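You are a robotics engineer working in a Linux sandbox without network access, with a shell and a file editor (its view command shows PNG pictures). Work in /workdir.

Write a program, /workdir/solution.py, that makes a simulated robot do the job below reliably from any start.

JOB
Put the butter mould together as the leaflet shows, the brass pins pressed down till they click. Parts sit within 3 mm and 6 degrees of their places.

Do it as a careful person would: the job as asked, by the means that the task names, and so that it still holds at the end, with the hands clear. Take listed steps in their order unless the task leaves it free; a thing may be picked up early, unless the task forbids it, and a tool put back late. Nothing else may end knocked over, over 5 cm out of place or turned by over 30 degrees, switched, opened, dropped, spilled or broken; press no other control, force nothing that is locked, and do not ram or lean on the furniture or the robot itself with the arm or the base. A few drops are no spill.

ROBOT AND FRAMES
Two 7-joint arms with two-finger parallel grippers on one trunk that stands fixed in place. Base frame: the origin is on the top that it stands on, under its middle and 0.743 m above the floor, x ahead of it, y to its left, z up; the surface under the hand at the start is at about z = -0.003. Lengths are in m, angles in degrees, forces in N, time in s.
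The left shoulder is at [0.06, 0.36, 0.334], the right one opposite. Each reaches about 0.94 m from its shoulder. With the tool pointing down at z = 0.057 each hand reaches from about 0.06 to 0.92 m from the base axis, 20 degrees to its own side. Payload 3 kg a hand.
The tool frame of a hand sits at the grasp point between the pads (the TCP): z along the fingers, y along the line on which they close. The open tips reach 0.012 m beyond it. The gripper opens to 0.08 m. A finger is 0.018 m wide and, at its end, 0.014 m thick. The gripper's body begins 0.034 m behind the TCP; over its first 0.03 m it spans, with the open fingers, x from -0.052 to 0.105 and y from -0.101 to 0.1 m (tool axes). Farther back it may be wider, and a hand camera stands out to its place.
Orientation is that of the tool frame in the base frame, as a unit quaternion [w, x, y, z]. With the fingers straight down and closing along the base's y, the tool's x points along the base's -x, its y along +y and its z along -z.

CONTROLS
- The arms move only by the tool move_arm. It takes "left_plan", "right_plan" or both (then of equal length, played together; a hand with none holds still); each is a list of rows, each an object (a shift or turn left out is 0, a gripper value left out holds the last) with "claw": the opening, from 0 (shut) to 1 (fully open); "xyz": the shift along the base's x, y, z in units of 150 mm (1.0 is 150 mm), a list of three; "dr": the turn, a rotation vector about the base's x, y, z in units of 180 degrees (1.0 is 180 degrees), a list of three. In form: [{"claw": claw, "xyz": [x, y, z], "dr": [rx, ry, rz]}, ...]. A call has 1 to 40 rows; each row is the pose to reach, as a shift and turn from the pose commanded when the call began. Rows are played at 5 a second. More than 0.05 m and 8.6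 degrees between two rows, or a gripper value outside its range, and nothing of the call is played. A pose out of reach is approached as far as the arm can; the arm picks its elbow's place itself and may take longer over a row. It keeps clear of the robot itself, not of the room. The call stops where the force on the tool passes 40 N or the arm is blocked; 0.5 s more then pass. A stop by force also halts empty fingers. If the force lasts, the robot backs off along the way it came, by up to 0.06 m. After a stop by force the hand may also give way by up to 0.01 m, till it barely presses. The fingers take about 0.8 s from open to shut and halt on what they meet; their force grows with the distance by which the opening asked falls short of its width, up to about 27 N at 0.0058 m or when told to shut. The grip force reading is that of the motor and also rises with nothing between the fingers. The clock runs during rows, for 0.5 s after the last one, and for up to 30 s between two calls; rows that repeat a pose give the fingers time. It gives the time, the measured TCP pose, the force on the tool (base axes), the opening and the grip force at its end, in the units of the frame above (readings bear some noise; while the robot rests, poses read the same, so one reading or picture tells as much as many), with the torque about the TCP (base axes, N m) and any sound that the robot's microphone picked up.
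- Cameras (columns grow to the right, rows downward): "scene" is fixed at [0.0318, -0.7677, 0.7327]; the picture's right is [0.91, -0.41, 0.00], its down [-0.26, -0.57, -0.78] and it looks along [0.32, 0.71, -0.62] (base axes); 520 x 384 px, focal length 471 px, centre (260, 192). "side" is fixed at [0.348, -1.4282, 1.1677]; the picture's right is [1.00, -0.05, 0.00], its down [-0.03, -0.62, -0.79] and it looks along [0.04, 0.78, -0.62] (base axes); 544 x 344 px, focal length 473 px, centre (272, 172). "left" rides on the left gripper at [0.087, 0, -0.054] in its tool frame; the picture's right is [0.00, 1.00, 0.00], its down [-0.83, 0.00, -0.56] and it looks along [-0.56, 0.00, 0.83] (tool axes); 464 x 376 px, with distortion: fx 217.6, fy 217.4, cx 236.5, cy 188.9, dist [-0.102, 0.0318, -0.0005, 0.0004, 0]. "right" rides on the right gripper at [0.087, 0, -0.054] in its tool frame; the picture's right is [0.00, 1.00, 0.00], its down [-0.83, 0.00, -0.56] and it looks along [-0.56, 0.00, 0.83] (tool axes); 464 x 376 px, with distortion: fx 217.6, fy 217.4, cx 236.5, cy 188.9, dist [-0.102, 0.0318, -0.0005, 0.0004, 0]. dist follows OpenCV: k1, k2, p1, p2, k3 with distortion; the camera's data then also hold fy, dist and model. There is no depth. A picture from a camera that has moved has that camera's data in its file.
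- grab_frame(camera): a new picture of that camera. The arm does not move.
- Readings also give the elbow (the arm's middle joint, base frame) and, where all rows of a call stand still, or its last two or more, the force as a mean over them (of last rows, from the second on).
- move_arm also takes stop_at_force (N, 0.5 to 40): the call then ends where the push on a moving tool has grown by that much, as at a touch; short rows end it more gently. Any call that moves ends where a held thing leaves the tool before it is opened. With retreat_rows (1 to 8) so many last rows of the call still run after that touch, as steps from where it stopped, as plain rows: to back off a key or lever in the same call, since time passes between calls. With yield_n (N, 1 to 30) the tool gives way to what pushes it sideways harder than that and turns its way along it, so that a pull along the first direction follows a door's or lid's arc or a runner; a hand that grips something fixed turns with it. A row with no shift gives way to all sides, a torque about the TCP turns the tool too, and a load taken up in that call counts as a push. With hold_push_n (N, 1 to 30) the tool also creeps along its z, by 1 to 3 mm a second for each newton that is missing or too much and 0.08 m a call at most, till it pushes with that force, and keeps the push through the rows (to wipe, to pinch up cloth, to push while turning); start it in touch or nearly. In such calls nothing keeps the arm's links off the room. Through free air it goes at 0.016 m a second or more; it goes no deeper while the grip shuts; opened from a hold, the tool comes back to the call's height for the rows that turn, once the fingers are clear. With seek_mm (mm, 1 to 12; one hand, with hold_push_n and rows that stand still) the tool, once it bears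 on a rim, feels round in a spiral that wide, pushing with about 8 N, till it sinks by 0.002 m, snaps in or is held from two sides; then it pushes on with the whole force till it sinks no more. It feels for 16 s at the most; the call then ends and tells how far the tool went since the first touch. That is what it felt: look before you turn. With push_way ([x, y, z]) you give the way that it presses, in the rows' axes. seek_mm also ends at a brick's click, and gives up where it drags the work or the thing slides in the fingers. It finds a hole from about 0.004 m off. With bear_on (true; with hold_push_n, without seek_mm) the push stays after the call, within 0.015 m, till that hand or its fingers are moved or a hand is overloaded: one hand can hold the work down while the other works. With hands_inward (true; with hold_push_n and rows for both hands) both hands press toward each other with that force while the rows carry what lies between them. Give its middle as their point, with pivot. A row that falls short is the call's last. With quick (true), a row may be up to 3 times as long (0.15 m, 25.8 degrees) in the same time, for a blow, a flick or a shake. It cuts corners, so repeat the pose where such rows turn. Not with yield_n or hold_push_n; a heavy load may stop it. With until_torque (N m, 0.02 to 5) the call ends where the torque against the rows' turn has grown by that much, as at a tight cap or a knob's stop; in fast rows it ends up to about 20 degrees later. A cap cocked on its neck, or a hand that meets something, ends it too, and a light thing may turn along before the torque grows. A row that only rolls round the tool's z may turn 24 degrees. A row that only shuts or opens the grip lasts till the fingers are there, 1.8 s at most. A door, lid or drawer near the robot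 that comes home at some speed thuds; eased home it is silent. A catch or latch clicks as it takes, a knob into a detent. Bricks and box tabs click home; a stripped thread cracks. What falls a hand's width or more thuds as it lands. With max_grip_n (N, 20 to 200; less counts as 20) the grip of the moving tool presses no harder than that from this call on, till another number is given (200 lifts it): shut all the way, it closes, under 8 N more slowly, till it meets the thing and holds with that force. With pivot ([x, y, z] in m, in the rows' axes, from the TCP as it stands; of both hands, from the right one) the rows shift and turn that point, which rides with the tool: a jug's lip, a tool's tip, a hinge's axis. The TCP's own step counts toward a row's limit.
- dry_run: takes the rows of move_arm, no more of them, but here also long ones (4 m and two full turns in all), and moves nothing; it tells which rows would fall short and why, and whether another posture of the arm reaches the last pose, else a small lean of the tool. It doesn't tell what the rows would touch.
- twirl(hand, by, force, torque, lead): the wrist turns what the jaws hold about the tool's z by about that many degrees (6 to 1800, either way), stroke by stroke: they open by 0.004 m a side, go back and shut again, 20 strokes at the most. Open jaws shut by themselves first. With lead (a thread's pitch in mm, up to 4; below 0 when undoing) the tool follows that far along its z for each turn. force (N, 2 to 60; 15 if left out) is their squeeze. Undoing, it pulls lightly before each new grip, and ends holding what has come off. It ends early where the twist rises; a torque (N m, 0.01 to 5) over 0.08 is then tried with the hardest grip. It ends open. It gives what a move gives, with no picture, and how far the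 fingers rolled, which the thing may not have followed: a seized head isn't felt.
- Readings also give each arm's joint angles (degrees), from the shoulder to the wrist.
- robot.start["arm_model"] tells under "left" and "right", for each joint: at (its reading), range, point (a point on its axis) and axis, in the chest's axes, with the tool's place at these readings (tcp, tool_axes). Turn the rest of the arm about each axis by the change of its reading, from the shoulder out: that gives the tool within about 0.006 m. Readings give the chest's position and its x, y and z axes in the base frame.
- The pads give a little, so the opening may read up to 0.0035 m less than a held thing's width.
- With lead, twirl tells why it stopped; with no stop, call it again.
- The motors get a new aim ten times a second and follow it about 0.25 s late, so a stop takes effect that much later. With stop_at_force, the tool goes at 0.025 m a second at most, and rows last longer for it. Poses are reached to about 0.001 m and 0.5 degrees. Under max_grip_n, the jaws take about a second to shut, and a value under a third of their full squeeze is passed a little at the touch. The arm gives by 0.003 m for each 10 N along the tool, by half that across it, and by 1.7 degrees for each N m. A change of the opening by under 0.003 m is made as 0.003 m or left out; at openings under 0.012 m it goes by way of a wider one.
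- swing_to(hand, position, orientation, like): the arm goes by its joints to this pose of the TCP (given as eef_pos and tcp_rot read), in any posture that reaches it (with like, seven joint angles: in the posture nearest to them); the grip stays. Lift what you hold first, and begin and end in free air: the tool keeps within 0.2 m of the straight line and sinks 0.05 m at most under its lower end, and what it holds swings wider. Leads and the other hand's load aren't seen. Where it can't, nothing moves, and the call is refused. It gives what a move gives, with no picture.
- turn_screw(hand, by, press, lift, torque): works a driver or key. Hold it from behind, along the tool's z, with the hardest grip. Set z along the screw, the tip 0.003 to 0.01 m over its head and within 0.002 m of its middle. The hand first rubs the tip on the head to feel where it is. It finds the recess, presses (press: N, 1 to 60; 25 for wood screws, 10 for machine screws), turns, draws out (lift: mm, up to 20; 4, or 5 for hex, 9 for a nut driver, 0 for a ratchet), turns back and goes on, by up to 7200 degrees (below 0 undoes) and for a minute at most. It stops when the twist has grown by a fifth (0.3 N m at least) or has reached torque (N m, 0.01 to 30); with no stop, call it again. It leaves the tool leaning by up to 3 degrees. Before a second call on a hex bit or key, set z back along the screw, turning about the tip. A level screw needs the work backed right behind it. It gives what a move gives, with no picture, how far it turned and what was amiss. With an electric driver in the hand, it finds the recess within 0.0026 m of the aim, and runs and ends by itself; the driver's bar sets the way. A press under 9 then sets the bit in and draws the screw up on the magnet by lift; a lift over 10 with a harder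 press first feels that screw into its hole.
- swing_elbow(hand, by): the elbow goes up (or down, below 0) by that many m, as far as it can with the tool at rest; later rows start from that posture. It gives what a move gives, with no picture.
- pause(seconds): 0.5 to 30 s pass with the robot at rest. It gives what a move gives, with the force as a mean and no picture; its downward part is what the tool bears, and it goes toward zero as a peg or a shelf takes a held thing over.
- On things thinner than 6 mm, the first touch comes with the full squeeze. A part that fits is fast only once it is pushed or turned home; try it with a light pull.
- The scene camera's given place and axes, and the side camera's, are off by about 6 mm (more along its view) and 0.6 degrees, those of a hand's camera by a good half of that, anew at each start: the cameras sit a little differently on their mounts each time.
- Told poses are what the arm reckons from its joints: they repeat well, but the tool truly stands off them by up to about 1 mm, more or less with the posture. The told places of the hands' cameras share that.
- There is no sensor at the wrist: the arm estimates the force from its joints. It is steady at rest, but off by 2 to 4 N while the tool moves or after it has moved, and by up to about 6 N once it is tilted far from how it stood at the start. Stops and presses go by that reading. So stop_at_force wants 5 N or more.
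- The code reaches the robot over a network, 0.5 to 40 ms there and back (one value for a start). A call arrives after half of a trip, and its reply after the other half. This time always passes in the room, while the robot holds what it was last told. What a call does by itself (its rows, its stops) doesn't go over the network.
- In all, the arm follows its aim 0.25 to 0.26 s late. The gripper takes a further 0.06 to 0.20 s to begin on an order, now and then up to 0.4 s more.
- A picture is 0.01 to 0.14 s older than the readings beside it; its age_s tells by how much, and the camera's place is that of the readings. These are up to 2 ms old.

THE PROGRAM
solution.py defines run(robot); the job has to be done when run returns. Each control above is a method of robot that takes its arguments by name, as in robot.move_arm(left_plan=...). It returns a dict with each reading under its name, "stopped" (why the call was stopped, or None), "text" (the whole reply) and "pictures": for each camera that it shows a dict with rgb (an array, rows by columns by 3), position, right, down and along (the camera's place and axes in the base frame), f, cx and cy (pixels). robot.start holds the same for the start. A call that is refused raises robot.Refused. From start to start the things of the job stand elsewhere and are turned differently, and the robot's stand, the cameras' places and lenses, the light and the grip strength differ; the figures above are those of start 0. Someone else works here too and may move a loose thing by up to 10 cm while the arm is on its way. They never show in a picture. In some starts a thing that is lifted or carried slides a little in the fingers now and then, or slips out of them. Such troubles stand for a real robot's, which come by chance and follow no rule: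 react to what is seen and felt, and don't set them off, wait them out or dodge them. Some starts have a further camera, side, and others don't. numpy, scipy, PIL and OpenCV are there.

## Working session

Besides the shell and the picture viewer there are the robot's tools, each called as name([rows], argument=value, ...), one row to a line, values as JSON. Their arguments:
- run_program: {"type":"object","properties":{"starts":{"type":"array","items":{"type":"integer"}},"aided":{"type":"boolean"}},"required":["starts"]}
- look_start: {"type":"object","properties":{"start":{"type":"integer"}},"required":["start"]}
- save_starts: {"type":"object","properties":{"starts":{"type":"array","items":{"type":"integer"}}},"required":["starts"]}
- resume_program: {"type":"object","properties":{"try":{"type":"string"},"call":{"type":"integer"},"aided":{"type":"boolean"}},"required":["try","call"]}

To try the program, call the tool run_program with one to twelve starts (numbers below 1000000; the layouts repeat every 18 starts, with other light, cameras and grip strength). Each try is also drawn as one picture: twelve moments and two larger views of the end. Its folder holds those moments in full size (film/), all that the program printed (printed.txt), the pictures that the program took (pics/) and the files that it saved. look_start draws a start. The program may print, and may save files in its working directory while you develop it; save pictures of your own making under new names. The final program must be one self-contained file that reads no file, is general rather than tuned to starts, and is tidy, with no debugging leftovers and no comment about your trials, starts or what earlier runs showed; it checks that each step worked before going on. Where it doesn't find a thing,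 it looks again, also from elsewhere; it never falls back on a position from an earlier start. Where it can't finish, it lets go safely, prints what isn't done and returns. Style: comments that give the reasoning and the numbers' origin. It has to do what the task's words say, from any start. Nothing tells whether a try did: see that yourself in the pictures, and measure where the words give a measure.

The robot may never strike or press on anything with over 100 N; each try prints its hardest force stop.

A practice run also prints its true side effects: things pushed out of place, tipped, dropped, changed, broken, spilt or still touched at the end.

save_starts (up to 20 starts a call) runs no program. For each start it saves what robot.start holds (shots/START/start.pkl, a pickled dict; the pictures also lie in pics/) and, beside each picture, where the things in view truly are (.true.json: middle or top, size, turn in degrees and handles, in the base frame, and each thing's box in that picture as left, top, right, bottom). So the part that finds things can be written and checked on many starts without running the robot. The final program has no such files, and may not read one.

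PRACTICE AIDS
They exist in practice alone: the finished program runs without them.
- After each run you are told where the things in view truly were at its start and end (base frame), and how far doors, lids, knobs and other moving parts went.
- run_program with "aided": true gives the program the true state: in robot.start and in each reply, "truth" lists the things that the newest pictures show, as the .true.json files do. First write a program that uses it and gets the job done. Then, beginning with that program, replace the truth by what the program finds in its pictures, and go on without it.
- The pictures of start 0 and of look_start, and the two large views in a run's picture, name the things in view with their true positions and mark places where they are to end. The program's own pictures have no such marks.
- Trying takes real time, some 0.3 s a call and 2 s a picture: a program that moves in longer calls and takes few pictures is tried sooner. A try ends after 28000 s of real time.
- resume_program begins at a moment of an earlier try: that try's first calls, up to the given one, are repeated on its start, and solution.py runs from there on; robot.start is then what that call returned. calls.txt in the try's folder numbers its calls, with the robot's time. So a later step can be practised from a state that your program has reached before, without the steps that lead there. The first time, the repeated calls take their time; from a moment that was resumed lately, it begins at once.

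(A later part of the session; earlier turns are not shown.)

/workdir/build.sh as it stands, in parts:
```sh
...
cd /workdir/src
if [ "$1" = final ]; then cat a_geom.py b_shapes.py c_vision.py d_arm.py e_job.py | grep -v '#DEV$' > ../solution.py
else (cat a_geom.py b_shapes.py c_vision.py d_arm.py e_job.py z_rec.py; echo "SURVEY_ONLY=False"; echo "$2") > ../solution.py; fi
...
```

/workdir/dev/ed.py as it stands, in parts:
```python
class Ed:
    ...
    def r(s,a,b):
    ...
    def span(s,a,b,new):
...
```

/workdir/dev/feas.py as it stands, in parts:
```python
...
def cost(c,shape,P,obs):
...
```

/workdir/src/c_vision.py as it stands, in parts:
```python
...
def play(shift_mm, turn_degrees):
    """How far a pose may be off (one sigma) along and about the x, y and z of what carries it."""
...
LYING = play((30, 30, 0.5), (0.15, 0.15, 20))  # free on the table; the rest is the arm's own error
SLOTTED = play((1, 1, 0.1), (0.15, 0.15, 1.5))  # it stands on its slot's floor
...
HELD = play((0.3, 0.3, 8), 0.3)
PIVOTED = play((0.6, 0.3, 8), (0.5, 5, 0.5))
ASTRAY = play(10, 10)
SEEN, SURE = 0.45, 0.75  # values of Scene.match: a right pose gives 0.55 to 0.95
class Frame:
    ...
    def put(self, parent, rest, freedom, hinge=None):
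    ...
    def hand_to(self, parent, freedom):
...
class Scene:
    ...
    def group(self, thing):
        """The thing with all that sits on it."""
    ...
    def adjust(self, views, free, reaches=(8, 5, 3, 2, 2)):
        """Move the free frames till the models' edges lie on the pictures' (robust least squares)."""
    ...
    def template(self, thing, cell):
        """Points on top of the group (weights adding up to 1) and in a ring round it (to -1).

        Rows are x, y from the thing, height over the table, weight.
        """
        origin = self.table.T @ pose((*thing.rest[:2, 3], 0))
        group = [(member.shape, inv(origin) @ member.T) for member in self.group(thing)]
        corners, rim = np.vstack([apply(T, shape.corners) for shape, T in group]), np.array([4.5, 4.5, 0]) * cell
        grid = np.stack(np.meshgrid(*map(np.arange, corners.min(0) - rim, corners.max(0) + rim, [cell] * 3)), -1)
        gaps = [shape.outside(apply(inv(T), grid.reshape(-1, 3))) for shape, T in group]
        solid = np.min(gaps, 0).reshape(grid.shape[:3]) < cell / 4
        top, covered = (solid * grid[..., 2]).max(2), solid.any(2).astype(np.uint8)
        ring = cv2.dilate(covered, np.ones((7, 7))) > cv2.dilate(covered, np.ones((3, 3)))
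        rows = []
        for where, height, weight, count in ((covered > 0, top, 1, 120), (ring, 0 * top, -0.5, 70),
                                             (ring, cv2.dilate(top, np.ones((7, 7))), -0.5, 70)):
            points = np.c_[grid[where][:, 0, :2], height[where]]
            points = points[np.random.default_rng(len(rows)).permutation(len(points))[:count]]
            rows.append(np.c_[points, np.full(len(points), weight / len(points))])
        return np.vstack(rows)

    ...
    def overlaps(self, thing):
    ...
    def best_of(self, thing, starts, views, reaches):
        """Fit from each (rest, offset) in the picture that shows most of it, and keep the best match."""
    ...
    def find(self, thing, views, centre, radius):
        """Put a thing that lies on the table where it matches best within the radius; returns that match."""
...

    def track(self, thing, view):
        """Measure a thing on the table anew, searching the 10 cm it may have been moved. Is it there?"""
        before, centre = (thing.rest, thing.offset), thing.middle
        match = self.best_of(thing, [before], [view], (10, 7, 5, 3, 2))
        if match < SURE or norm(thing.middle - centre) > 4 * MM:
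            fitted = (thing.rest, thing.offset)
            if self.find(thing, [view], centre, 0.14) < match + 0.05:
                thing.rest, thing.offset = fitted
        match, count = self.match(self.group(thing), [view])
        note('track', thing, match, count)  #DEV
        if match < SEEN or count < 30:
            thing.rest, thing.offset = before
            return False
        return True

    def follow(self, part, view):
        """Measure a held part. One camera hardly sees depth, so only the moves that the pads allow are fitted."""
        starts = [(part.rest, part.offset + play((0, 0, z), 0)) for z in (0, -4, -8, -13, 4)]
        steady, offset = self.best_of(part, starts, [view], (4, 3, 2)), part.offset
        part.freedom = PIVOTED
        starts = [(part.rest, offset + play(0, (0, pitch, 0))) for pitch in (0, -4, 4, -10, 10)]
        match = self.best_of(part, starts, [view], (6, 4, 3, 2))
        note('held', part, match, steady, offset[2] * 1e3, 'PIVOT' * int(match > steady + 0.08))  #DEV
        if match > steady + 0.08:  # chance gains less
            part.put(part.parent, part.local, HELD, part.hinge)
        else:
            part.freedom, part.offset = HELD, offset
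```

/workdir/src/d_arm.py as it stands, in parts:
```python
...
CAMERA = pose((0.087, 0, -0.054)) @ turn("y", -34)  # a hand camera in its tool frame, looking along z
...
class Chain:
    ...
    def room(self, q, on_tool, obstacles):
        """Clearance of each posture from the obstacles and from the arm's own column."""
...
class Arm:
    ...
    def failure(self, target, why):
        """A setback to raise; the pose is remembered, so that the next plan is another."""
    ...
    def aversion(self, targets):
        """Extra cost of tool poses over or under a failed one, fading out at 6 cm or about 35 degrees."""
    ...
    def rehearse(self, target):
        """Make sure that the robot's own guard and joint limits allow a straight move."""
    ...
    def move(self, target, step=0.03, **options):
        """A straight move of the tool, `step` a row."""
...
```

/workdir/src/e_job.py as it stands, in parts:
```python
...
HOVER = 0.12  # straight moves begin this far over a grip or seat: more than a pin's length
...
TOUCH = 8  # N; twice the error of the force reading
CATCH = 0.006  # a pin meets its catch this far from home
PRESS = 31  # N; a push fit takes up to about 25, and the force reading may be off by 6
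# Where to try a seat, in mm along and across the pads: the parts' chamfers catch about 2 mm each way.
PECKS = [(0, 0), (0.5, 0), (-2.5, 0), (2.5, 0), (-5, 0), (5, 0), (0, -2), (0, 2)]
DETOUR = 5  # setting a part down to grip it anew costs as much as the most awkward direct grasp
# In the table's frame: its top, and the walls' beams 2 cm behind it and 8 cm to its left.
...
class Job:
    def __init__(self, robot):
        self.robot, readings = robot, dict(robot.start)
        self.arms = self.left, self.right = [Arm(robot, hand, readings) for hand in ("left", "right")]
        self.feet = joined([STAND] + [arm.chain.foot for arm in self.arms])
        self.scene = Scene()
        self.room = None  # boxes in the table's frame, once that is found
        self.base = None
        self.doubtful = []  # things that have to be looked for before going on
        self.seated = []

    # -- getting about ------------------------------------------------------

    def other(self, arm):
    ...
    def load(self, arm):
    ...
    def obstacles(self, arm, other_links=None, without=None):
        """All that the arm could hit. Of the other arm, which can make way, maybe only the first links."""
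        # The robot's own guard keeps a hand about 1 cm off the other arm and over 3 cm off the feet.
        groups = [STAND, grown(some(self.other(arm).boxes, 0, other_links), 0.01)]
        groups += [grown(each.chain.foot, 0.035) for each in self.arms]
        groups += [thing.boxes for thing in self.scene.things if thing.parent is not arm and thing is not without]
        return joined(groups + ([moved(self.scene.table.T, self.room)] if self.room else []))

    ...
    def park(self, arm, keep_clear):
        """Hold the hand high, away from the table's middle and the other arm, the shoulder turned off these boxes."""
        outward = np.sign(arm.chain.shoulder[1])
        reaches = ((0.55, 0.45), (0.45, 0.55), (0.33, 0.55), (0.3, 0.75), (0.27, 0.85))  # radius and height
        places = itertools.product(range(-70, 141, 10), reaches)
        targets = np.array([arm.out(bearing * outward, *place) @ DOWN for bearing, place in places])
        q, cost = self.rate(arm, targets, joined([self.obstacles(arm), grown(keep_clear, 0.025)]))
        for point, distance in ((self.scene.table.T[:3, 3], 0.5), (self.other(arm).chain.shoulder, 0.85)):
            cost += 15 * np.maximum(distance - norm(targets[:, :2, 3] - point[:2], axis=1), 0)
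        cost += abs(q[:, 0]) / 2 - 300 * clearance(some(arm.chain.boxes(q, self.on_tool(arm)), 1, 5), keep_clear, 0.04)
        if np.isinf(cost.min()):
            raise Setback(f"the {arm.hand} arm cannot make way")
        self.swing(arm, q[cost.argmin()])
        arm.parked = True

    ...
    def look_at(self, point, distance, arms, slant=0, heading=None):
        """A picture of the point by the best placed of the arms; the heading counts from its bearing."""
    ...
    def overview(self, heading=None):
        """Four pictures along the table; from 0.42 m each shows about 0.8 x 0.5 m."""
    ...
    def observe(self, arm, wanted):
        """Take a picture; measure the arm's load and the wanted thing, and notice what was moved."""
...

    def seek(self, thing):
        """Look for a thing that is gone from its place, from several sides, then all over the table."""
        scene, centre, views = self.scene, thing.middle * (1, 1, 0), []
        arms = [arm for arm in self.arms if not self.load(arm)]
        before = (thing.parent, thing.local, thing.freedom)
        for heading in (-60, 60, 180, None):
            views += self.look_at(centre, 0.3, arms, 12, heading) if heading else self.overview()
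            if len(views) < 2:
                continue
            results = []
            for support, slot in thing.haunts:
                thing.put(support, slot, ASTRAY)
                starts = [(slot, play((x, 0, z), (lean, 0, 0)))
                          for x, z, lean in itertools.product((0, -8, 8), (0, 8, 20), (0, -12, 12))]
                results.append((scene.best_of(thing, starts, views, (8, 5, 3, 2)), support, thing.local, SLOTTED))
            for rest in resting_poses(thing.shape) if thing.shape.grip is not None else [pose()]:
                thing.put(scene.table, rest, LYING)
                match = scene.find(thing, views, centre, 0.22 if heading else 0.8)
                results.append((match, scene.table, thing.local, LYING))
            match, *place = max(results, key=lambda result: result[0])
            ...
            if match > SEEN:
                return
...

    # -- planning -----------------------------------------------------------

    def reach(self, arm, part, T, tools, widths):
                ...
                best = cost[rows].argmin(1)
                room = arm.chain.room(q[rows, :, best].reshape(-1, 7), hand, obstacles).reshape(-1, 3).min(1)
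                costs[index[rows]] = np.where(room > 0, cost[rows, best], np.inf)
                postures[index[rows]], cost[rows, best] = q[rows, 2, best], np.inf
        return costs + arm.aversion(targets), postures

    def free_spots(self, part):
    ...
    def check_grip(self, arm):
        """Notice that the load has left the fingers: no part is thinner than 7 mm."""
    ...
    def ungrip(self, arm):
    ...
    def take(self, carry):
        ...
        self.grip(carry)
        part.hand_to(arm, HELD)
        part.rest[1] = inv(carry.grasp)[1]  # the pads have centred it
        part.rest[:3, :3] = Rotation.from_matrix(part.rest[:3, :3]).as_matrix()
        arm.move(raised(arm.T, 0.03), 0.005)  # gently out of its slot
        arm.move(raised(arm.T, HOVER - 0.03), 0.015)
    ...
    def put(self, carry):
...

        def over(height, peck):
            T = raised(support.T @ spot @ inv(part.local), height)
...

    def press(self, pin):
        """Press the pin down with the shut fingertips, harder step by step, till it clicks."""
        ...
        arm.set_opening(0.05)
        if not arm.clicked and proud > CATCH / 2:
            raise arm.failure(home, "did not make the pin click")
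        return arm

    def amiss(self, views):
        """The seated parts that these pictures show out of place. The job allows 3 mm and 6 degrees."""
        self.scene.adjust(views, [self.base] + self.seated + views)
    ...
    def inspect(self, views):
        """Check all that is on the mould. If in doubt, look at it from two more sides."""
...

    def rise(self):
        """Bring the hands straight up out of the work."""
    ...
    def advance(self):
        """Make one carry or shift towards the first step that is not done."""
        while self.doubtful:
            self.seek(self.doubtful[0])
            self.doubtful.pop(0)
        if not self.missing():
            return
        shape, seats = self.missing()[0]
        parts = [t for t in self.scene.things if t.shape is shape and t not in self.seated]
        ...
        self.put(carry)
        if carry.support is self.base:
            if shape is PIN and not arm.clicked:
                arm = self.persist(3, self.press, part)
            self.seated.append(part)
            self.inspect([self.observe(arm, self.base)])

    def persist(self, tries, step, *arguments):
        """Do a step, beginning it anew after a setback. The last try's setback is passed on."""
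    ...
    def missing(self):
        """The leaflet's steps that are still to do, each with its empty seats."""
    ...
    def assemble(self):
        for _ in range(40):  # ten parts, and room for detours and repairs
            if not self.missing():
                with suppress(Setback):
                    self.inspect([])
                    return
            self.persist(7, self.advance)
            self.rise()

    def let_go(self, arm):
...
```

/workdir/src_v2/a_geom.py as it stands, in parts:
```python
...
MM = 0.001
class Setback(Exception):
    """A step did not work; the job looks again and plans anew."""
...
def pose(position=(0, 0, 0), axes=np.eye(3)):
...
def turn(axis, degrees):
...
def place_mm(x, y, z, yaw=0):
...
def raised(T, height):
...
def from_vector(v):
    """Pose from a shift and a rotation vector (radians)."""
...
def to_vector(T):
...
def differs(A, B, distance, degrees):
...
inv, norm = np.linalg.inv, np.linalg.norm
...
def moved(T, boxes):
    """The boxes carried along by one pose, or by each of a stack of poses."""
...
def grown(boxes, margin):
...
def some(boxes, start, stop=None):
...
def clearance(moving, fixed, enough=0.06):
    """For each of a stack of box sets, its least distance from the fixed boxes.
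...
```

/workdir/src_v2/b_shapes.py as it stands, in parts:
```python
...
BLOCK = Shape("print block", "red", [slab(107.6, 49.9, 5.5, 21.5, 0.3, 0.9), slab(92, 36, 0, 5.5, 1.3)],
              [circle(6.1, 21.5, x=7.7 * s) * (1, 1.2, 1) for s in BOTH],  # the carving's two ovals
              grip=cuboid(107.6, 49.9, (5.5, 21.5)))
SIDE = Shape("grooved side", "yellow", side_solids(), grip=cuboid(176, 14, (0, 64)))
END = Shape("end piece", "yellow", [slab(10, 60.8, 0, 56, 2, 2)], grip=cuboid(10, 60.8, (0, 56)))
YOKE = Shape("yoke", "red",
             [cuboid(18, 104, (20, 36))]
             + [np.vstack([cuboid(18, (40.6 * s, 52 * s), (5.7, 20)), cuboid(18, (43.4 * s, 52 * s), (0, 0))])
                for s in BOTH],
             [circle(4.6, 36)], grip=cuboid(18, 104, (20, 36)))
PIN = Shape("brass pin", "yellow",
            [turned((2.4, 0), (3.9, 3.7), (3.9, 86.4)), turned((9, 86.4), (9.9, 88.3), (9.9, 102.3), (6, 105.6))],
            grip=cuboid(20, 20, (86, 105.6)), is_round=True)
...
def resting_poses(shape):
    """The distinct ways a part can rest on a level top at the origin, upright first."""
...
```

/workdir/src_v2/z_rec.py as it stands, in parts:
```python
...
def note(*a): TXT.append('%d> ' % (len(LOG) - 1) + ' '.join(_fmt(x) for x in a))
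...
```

```bash
cd /workdir/dev && cat > p6.py <<'EOF'
from ed import Ed
with Ed('c_vision.py') as e:
    e.span('    def follow(self',None,'''    def follow(self, part, view):
        """Measure a held part. One camera hardly sees depth, so only the moves that the pads allow are fitted."""
        sinkings = [part.offset + play((0, 0, z), 0) for z in (0, -4, -8, -13, 4)]
        sunk, offset = self.best_of(part, [(part.rest, start) for start in sinkings], [view], (4, 3, 2)), part.offset
        part.freedom = PIVOTED
        starts = [(part.rest, start + play(0, (0, pitch, 0)))
                  for start in (sinkings[0], offset) for pitch in (0, -3, 3, -9, 9)]
        pivoted = self.best_of(part, starts, [view], (6, 4, 3, 2))
        note('held', part, pivoted, sunk, offset[2] * 1e3)  #DEV
        if part.shape in (END, PIN) and pivoted < sunk + 0.1:  # seen edge-on, chance alone can gain that much
            part.offset = offset
        part.put(part.parent, part.local, HELD, part.hinge)


''')
    e.r('''        """Measure a thing on the table anew, searching the 10 cm it may have been moved. Is it there?"""
        before, centre = (thing.rest, thing.offset), thing.middle
''','''        """Measure a thing on the table anew, searching the 10 cm it may have been moved. False if it is gone."""
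        before, centre = (thing.rest, thing.offset), thing.middle
        if self.match(self.group(thing), [view])[1] < 30:
            note('unseen', thing)  #DEV
            return True  # its place does not show
''')
    e.r('if match < SEEN or count < 30:','if match < SEEN or count < 20:')
with Ed('e_job.py') as e:
    e.span('# Where to try a seat','DETOUR = 5','''# Where to try a seat, in mm along and across the pads; the slots catch a part about 1 mm each way.
PECKS = [(0, 0), (0.3, 0), (-1.5, 0), (1.5, 0), (-3, 0), (3, 0), (0, -1.5), (0, 1.5)]
# A part that touches down within so many mm of home is in (6 if not listed). On its slot's
# rim the block or a side stops at least 3.5 mm short, a pin on its catch 6 and beside its hole 14.
HOME = {BLOCK: 2.5, SIDE: 2.2, PIN: 10.5}
''')
    e.r('''        self.seated = []
''','''        self.seated = []
        self.unpressed = []  # pins that stand on their catch
''')
    e.r('''((0.55, 0.45), (0.45, 0.55), (0.33, 0.55), (0.3, 0.75), (0.27, 0.85))  # radius and height
''','''((0.45, 0.45), (0.45, 0.55), (0.33, 0.55), (0.3, 0.75), (0.27, 0.85))  # radius and height
''')
    e.r('''.reshape(-1, 3).min(1)
                costs[index[rows]] = np.where(room > 0, cost[rows, best], np.inf)
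''','''.reshape(-1, 3)
                cramped = 50 * np.maximum(0.04 - room[:, 2], 0)  # up there, only the robot and the walls are near
                costs[index[rows]] = np.where(room.min(1) > 0, cost[rows, best] + cramped, np.inf)
''')
    e.r('''        return costs + arm.aversion(targets), postures
''','''        blind = (targets @ CAMERA)[:, 2, 2] > -0.2  # a camera that looks level misses what is under the hand
        return costs + 3 * blind + arm.aversion(targets), postures
''')
    e.r('''        groups += [grown(each.chain.foot, 0.035) for each in self.arms]
''','''        groups += [grown(each.chain.foot, 0.035) for each in self.arms]
        groups += [grown(some(self.other(arm).boxes, 0, 1), 0.018)]  # its shoulder, however that is turned
''')
    e.span('''        part.hand_to(arm, HELD)
''','        arm.move(raised(arm.T, 0.03), 0.005)','''        # The pads centre the part as planned; along them it stays as the hand has met it.
        error = to_vector(inv(arm.T) @ part.T @ carry.grasp) * (1, 0, 1, 0, 1, 0)
        level = pose(axes=Rotation.align_vectors([(0, 1, 0), arm.T[2, :3]], np.eye(3)[1:], [np.inf, 1])[0].as_matrix())
        part.put(arm, from_vector(error) @ inv(carry.grasp), HELD, level)
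''')
    e.span('        def over(height, peck):','    def press(self','''        def over(height, lean=pose()):
            T = raised(support.T @ spot @ lean @ inv(part.local), height)
            return pose(np.cross(T[:3, 1], (0, 0, along * MM)) + T[:3, 1] * across * MM) @ T

        heights = np.arange(0.006, HOVER, 0.002)
        rising = moved(np.array([raised(support.T @ spot, h) for h in heights]), part.shape.boxes)
        entry = heights[np.argmax(clearance(rising, self.obstacles(arm, 0)) > 5 * MM)]
        for attempt, (along, across) in enumerate(PECKS[:1] + PECKS):
            self.observe(arm, support)
            if differs(planned, support.T, 0.012, 5):
                raise Setback("the mould has been moved")
            arm.rehearse(over(-4 * MM))
            arm.move(over(entry), 0.015)
            if attempt == 0:
                continue  # the deciding picture is the one from just above the spot
            if part.shape is SIDE and support is self.base:
                # One end first: that end, 8 mm lower than the other, dips in with 2 mm
                # to spare and slides up to the slot's end, which lines up the other.
                for shift in (-2, 0.8):
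                    arm.move(over(6.3 * MM, place_mm(shift, 0, 0) @ turn("y", 2.7)), 0.002, stop_at_force=TOUCH)
            arm.clicked = False
            arm.move(over(-4 * MM, place_mm(0.6 * (part.shape is SIDE), 0, 0)), 0.002, stop_at_force=TOUCH)
            self.check_grip(arm)
            short = (arm.T - over(0))[2, 3]
            note('short', short * 1000, attempt, part)  #DEV
            if short < (HOME.get(part.shape, 6) if support is self.base else 10) * MM:
                part.put(support, spot, SLOTTED if support is self.base else LYING)
                return self.ungrip(arm)
            arm.move(raised(arm.T, entry - short), 0.01)
        raise arm.failure(arm.T, f"did not get the {part.shape.name} into its place")

''')
    e.r('''        if not arm.clicked and proud > CATCH / 2:
            raise arm.failure(home, "did not make the pin click")
        return arm
''','''        if not arm.clicked and proud > CATCH / 2:
            if proud > HOME[PIN] * MM:  # it is not in the base's hole after all
                self.seated.remove(self.unpressed.pop())
            raise arm.failure(home, "did not make the pin click")
        self.unpressed.remove(pin)
''')
    e.span('    def amiss(self, views):','    def rise(self)','''    def inspect(self, arm, newest):
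        """Look at the mould, and doubt each part that could be out of place and does not show in it.

        Those are the newest, a side till a yoke holds it, and a yoke till the pins are in.
        """
        view, shapes = self.observe(arm, self.base), [part.shape for part in self.seated]
        for part in self.seated:
            if part is newest or (part.shape is SIDE and YOKE not in shapes) or (part.shape is YOKE and PIN not in shapes):
                self.scene.adjust([view], [part], (2, 2))
                match, count = self.scene.match([part], [view])
                if part is newest or match < SEEN: note('seat', part, match, count)  #DEV
                if match < SEEN and (count > 30 or part is newest):
                    self.doubtful.append(part)

''')
    e.r('''        if carry.support is self.base:
            if shape is PIN and not arm.clicked:
                arm = self.persist(3, self.press, part)
            self.seated.append(part)
            self.inspect([self.observe(arm, self.base)])
''','''        if carry.support is self.base:
            self.seated.append(part)
            if shape is not PIN:
                self.inspect(arm, part)
            elif not arm.clicked:
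                self.unpressed.append(part)
''')
    e.r('''        """Make one carry or shift towards the first step that is not done."""
        while self.doubtful:
            self.seek(self.doubtful[0])
            self.doubtful.pop(0)
        if not self.missing():
            return
''','''        """Clear up one doubt, or make one press, carry or shift towards the first step that is not done."""
        if self.doubtful:
            self.seek(self.doubtful[0])
            return self.doubtful.pop(0)
        if self.unpressed:
            return self.press(self.unpressed[0])
''')
    e.r('''        for _ in range(40):  # ten parts, and room for detours and repairs
            if not self.missing():
                with suppress(Setback):
                    self.inspect([])
                    return
            self.persist(7, self.advance)
            self.rise()
''','''        for _ in range(45):  # ten parts, and room for detours and repairs
            if self.doubtful or self.unpressed or self.missing():
                self.persist(6, self.advance)
                self.rise()
''')
    e.span('    def seek(self, thing):','    # -- planning','''    def seek(self, thing):
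        """Look for a thing that may be gone from its place: from several sides, then all over the table."""
        centre, views = thing.middle, []
        arms = [arm for arm in self.arms if not self.load(arm)]
        for heading in (-60, 60, 180, None):
            views += self.look_at(centre, 0.28, arms, 12, heading) if heading else self.overview()
            if len(views) > 1:
                seat = thing.rest
                if self.scene.locate(thing, views, centre, 0.2 if heading else 0.8):
                    # The job allows 3 mm and 6 degrees; a little of that is left for the error of measuring.
                    if thing in self.seated and (thing.parent is not self.base or differs(seat, thing.local, 2.5 * MM, 5)):
                        self.seated.remove(thing)
                    return
        if thing not in self.seated:
            raise Setback(f"the {thing.shape.name} was not found")
        print(f"Felt, but not confirmed by sight: the seat of a {thing.shape.name}.")

''')
with Ed('c_vision.py') as e:
    e.r('    def track(self, thing, view):','''    def locate(self, thing, views, centre, radius):
        """Find a thing however it lies: where it was, in or on a slot, or on the table. Was it found?"""
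        before = (thing.parent, thing.rest, thing.freedom)
        self.adjust(views, [other for other in self.things if other.parent is self.table and other.shape.grip is None], (4, 2))
        self.adjust(views, [thing], (2, 2))
        stays = self.match([thing], views)[0]
        results = [(stays + 0.12, *before)]  # a freer fit gains about that much by chance
        if stays < 0.6:
            for support, slot in thing.haunts:
                for x, z, lean in itertools.product((0, -8, 8), (0, 8, 20), (0, -12, 12)):
                    thing.put(support, slot, ASTRAY)
                    thing.offset = play((x, 0, z), (lean, 0, 0))
                    self.adjust(views, [thing], (8, 5, 3, 2))
                    results.append((self.match([thing], views)[0], support, thing.local, SLOTTED))
            for rest in resting_poses(thing.shape) if thing.shape.grip is not None else [pose()]:
                thing.put(self.table, rest, LYING)
                self.find(thing, views, centre, radius)
                self.adjust(views, [thing], (3, 2))
                results.append((self.match([thing], views)[0] * (not self.overlaps(thing)), self.table, thing.local, LYING))
        match, *place = max(results, key=lambda result: result[0])
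        thing.put(*place if match > SEEN else before)
        note('locate', thing, stays, match, np.round(sorted(r[0] for r in results)[-4:], 2))  #DEV
        return match > SEEN

    def track(self, thing, view):''')
EOF
python p6.py && cd .. && ./build.sh dev
```

```text
1645 ../solution.py
```

run_program(starts=[10,13,14,15,3,25], aided=true)

```text
start 10: the program ran to its end; ended at 644 s after 439 calls; force stops 0; side effects: none; picture: runs/017_start10/film.png
truly, at the start (base frame, m): butter mould base middle [0.201, 0.212, 0.007], turned -177.0 degrees; carved print block middle [0.314, 0.01, 0.006], turned -114.0 degrees; grooved side middle [0.383, 0.429, 0.036], turned -18.0 degrees; end piece middle [0.303, 0.636, 0.04], turned -115.0 degrees; wooden yoke middle [0.375, -0.191, 0.014], turned -173.0 degrees; grooved side middle [0.363, 0.366, 0.036], turned -18.0 degrees; end piece middle [0.279, 0.585, 0.04], turned -115.0 degrees; wooden yoke middle [0.414, 0.035, 0.014], turned 163.0 degrees; butter presser middle [0.429, 0.226, 0.036], turned -174.0 degrees; brass pin middle [0.384, 0.599, 0.054], turned -115.0 degrees; brass pin middle [0.361, 0.548, 0.054], turned -114.0 degrees; long drainer middle [0.373, 0.398, 0.006], turned -108.0 degrees; leaflet middle [0.602, 0.177, 0.128], turned -93.0 degrees; short drainer middle [0.327, 0.594, 0.011], turned -115.0 degrees
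truly, at the end (base frame, m): butter mould base middle [0.201, 0.212, 0.007], turned -176.0 degrees; carved print block middle [0.202, 0.212, 0.023], turned -176.0 degrees; grooved side middle [0.199, 0.245, 0.042], turned -176.0 degrees; end piece middle [0.262, 0.216, 0.046], turned 4.0 degrees; wooden yoke middle [0.123, 0.208, 0.072], turned -176.0 degrees; grooved side middle [0.204, 0.179, 0.042], turned 4.0 degrees; end piece middle [0.141, 0.208, 0.046], turned -176.0 degrees; wooden yoke middle [0.28, 0.218, 0.072], turned -176.0 degrees; butter presser middle [0.202, 0.213, 0.074], turned -176.0 degrees; brass pin middle [0.28, 0.217, 0.056], turned 176.0 degrees; brass pin middle [0.124, 0.208, 0.057], turned 149.0 degrees
The butter mould is put together.
cpu 107 calls 440 pics 71

start 13: the program ran to its end; ended at 641 s after 422 calls; force stops 1, the hardest at 41 N; side effects: none; picture: runs/017_start13/film.png
truly, at the start (base frame, m): butter mould base middle [0.264, 0.163, 0.004], turned -4.0 degrees; carved print block middle [0.396, -0.07, 0.003], turned 108.0 degrees; grooved side middle [0.476, 0.336, 0.033], turned -19.0 degrees; end piece middle [0.362, 0.512, 0.037], turned -105.0 degrees; wooden yoke middle [0.183, 0.012, 0.011], turned 94.0 degrees; grooved side middle [0.454, 0.274, 0.033], turned -19.0 degrees; end piece middle [0.347, 0.458, 0.037], turned -105.0 degrees; wooden yoke middle [0.315, -0.27, 0.011], turned 124.0 degrees; butter presser middle [0.483, 0.077, 0.033], turned 87.0 degrees; brass pin middle [0.449, 0.489, 0.051], turned -105.0 degrees; brass pin middle [0.434, 0.435, 0.051], turned -105.0 degrees; short drainer middle [0.393, 0.475, 0.008], turned -105.0 degrees; leaflet middle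 [0.672, 0.08, 0.125], turned -99.0 degrees; long drainer middle [0.465, 0.305, 0.003], turned -109.0 degrees
truly, at the end (base frame, m): butter mould base middle [0.264, 0.163, 0.004], turned -3.0 degrees; carved print block middle [0.265, 0.164, 0.02], turned -3.0 degrees; grooved side middle [0.263, 0.13, 0.039], turned -3.0 degrees; end piece middle [0.326, 0.16, 0.043], turned 177.0 degrees; wooden yoke middle [0.343, 0.159, 0.069], turned -3.0 degrees; grooved side middle [0.267, 0.197, 0.039], turned 177.0 degrees; end piece middle [0.205, 0.167, 0.043], turned 177.0 degrees; wooden yoke middle [0.209, 0.029, 0.002], turned 54.0 degrees; butter presser middle [0.483, 0.077, 0.033], turned 87.0 degrees; brass pin middle [0.449, 0.489, 0.051], turned -105.0 degrees; brass pin middle [0.438, 0.434, 0.051], turned -105.0 degrees
Setback: the end piece slipped out of the fingers.
Setback: the end piece slipped out of the fingers.
Setback: the yoke slipped out of the fingers.
Setback: the yoke is not where it was.
Setback: the yoke is not where it was.
Setback: no way was found to bring the yoke to its seat.
Setback: no way was found to bring the yoke to its seat.
Setback: no way was found to bring the yoke to its seat.
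Setback: no way was found to bring the yoke to its seat.
Setback: no way was found to bring the yoke to its seat.
Giving up: no way was found to bring the yoke to its seat.
Not done: yoke, brass pin, presser.
cpu 401 calls 423 pics 74

start 14: the program ran to its end; ended at 612 s after 443 calls; force stops 0; side effects: none; picture: runs/017_start14/film.png
truly, at the start (base frame, m): butter mould base middle [0.251, -0.305, 0.011], turned 157.0 degrees; carved print block middle [0.435, -0.293, 0.011], turned 101.0 degrees; grooved side middle [0.422, -0.006, 0.04], turned 6.0 degrees; end piece middle [0.286, 0.129, 0.044], turned -91.0 degrees; wooden yoke middle [0.43, -0.433, 0.018], turned -165.0 degrees; grooved side middle [0.429, -0.071, 0.04], turned 6.0 degrees; end piece middle [0.285, 0.073, 0.044], turned -91.0 degrees; wooden yoke middle [0.525, -0.525, 0.018], turned 89.0 degrees; butter presser middle [0.348, -0.537, 0.04], turned -131.0 degrees; brass pin middle [0.376, 0.127, 0.059], turned -91.0 degrees; brass pin middle [0.375, 0.071, 0.059], turned -91.0 degrees; leaflet middle [0.677, -0.208, 0.133], turned -80.0 degrees; long drainer middle [0.426, -0.039, 0.01], turned -84.0 degrees; short drainer middle [0.326, 0.1, 0.015], turned -91.0 degrees
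truly, at the end (base frame, m): butter mould base middle [0.251, -0.306, 0.011], turned 157.0 degrees; carved print block middle [0.251, -0.306, 0.027], turned -23.0 degrees; grooved side middle [0.238, -0.337, 0.046], turned -23.0 degrees; end piece middle [0.196, -0.282, 0.05], turned -23.0 degrees; wooden yoke middle [0.18, -0.276, 0.076], turned 158.0 degrees; grooved side middle [0.264, -0.276, 0.046], turned 157.0 degrees; end piece middle [0.307, -0.33, 0.05], turned 157.0 degrees; wooden yoke middle [0.323, -0.338, 0.076], turned 156.0 degrees; butter presser middle [0.252, -0.307, 0.078], turned -23.0 degrees; brass pin middle [0.18, -0.276, 0.062], turned -54.0 degrees; brass pin middle [0.323, -0.337, 0.061], turned 7.0 degrees
Setback: the left arm did not get through.
The butter mould is put together.
cpu 63 calls 444 pics 67

start 15: the program ran to its end; ended at 526 s after 374 calls; force stops 0; side effects: none; picture: runs/017_start15/film.png
truly, at the start (base frame, m): butter mould base middle [0.396, -0.242, 0.007], turned -172.0 degrees; carved print block middle [0.317, -0.398, 0.007], turned -90.0 degrees; grooved side middle [0.356, -0.025, 0.036], turned -12.0 degrees; end piece middle [0.399, 0.155, 0.04], turned -125.0 degrees; wooden yoke middle [0.173, -0.658, 0.014], turned 179.0 degrees; grooved side middle [0.341, -0.09, 0.036], turned -12.0 degrees; end piece middle [0.366, 0.109, 0.04], turned -125.0 degrees; wooden yoke middle [0.268, -0.518, 0.014], turned -11.0 degrees; butter presser middle [0.393, -0.529, 0.036], turned -180.0 degrees; brass pin middle [0.472, 0.103, 0.055], turned -125.0 degrees; brass pin middle [0.44, 0.057, 0.055], turned -125.0 degrees; leaflet middle [0.621, -0.299, 0.129], turned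 -99.0 degrees; long drainer middle [0.349, -0.057, 0.006], turned -102.0 degrees; short drainer middle [0.415, 0.109, 0.011], turned -125.0 degrees
truly, at the end (base frame, m): butter mould base middle [0.396, -0.242, 0.007], turned -172.0 degrees; carved print block middle [0.396, -0.242, 0.023], turned 8.0 degrees; grooved side middle [0.391, -0.21, 0.042], turned -172.0 degrees; end piece middle [0.336, -0.251, 0.046], turned -172.0 degrees; wooden yoke middle [0.474, -0.232, 0.072], turned -172.0 degrees; grooved side middle [0.401, -0.275, 0.042], turned 8.0 degrees; end piece middle [0.455, -0.234, 0.046], turned -172.0 degrees; wooden yoke middle [0.319, -0.254, 0.072], turned -172.0 degrees; butter presser middle [0.397, -0.242, 0.074], turned -172.0 degrees; brass pin middle [0.473, -0.231, 0.058], turned 39.0 degrees; brass pin middle [0.319, -0.254, 0.057], turned -172.0 degrees
The butter mould is put together.
cpu 78 calls 375 pics 63

start 3: the program ran to its end; ended at 596 s after 436 calls; force stops 0; side effects: none; picture: runs/017_start3/film.png
truly, at the start (base frame, m): butter mould base middle [0.275, 0.206, 0.001], turned -63.0 degrees; carved print block middle [0.389, -0.039, 0.001], turned 164.0 degrees; grooved side middle [0.379, 0.454, 0.03], turned -8.0 degrees; end piece middle [0.475, 0.591, 0.034], turned -81.0 degrees; wooden yoke middle [0.312, -0.152, 0.008], turned -107.0 degrees; grooved side middle [0.369, 0.388, 0.03], turned -8.0 degrees; end piece middle [0.483, 0.536, 0.034], turned -81.0 degrees; wooden yoke middle [0.427, 0.071, 0.008], turned -37.0 degrees; butter presser middle [0.473, 0.231, 0.03], turned -137.0 degrees; brass pin middle [0.563, 0.605, 0.049], turned -81.0 degrees; brass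 pin middle [0.572, 0.55, 0.049], turned -81.0 degrees; leaflet middle [0.68, 0.162, 0.123], turned -97.0 degrees; short drainer middle [0.518, 0.57, 0.005], turned -81.0 degrees; long drainer middle [0.374, 0.421, 0.0], turned -98.0 degrees
truly, at the end (base frame, m): butter mould base middle [0.276, 0.205, 0.001], turned -63.0 degrees; carved print block middle [0.276, 0.205, 0.018], turned 117.0 degrees; grooved side middle [0.247, 0.189, 0.036], turned -63.0 degrees; end piece middle [0.304, 0.15, 0.04], turned 117.0 degrees; wooden yoke middle [0.241, 0.274, 0.066], turned -63.0 degrees; grooved side middle [0.306, 0.22, 0.036], turned 117.0 degrees; end piece middle [0.248, 0.259, 0.04], turned -63.0 degrees; wooden yoke middle [0.312, 0.136, 0.066], turned -63.0 degrees; butter presser middle [0.276, 0.205, 0.068], turned 117.0 degrees; brass pin middle [0.24, 0.275, 0.051], turned -153.0 degrees; brass pin middle [0.312, 0.136, 0.052], turned -71.0 degrees
Setback: the grooved side slipped out of the fingers.
The butter mould is put together.
cpu 74 calls 437 pics 71

start 25: the program ran to its end; ended at 593 s after 378 calls; force stops 0; side effects: none; picture: runs/017_start25/film.png
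truly, at the start (base frame, m): butter mould base middle [0.273, -0.286, 0.003], turned 45.0 degrees; carved print block middle [0.497, -0.186, 0.003], turned -116.0 degrees; grooved side middle [0.123, -0.072, 0.032], turned 49.0 degrees; end piece middle [0.062, 0.126, 0.036], turned -24.0 degrees; wooden yoke middle [0.706, -0.274, 0.01], turned -116.0 degrees; grooved side middle [0.173, -0.115, 0.032], turned 49.0 degrees; end piece middle [0.113, 0.103, 0.036], turned -24.0 degrees; wooden yoke middle [0.618, -0.533, 0.01], turned -23.0 degrees; butter presser middle [0.407, -0.408, 0.032], turned -45.0 degrees; brass pin middle [0.099, 0.208, 0.051], turned -24.0 degrees; brass pin middle [0.15, 0.185, 0.051], turned -24.0 degrees; leaflet middle [0.574, 0.015, 0.125], turned -53.0 degrees
truly, at the end (base frame, m): butter mould base middle [0.312, -0.293, 0.003], turned 44.0 degrees; carved print block middle [0.311, -0.293, 0.019], turned -137.0 degrees; grooved side middle [0.288, -0.269, 0.038], turned -136.0 degrees; end piece middle [0.401, -0.29, 0.021], turned -46.0 degrees; wooden yoke middle [0.706, -0.274, 0.01], turned -116.0 degrees; grooved side middle [0.335, -0.317, 0.038], turned 44.0 degrees; end piece middle [0.356, -0.252, 0.042], turned 46.0 degrees; wooden yoke middle [0.618, -0.533, 0.01], turned -23.0 degrees; butter presser middle [0.407, -0.408, 0.032], turned -45.0 degrees; brass pin middle [0.099, 0.208, 0.051], turned -24.0 degrees; brass pin middle [0.15, 0.185, 0.051], turned -24.0 degrees
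Setback: the left arm did not get through.
Setback: the left arm missed the end piece.
Setback: the right arm missed the end piece.
Setback: the right arm missed the end piece.
Setback: the left arm missed the end piece.
Setback: the left arm missed the end piece.
Giving up: the left arm missed the end piece.
Not done: end piece, yoke, brass pin, presser.
cpu 127 calls 379 pics 60
```

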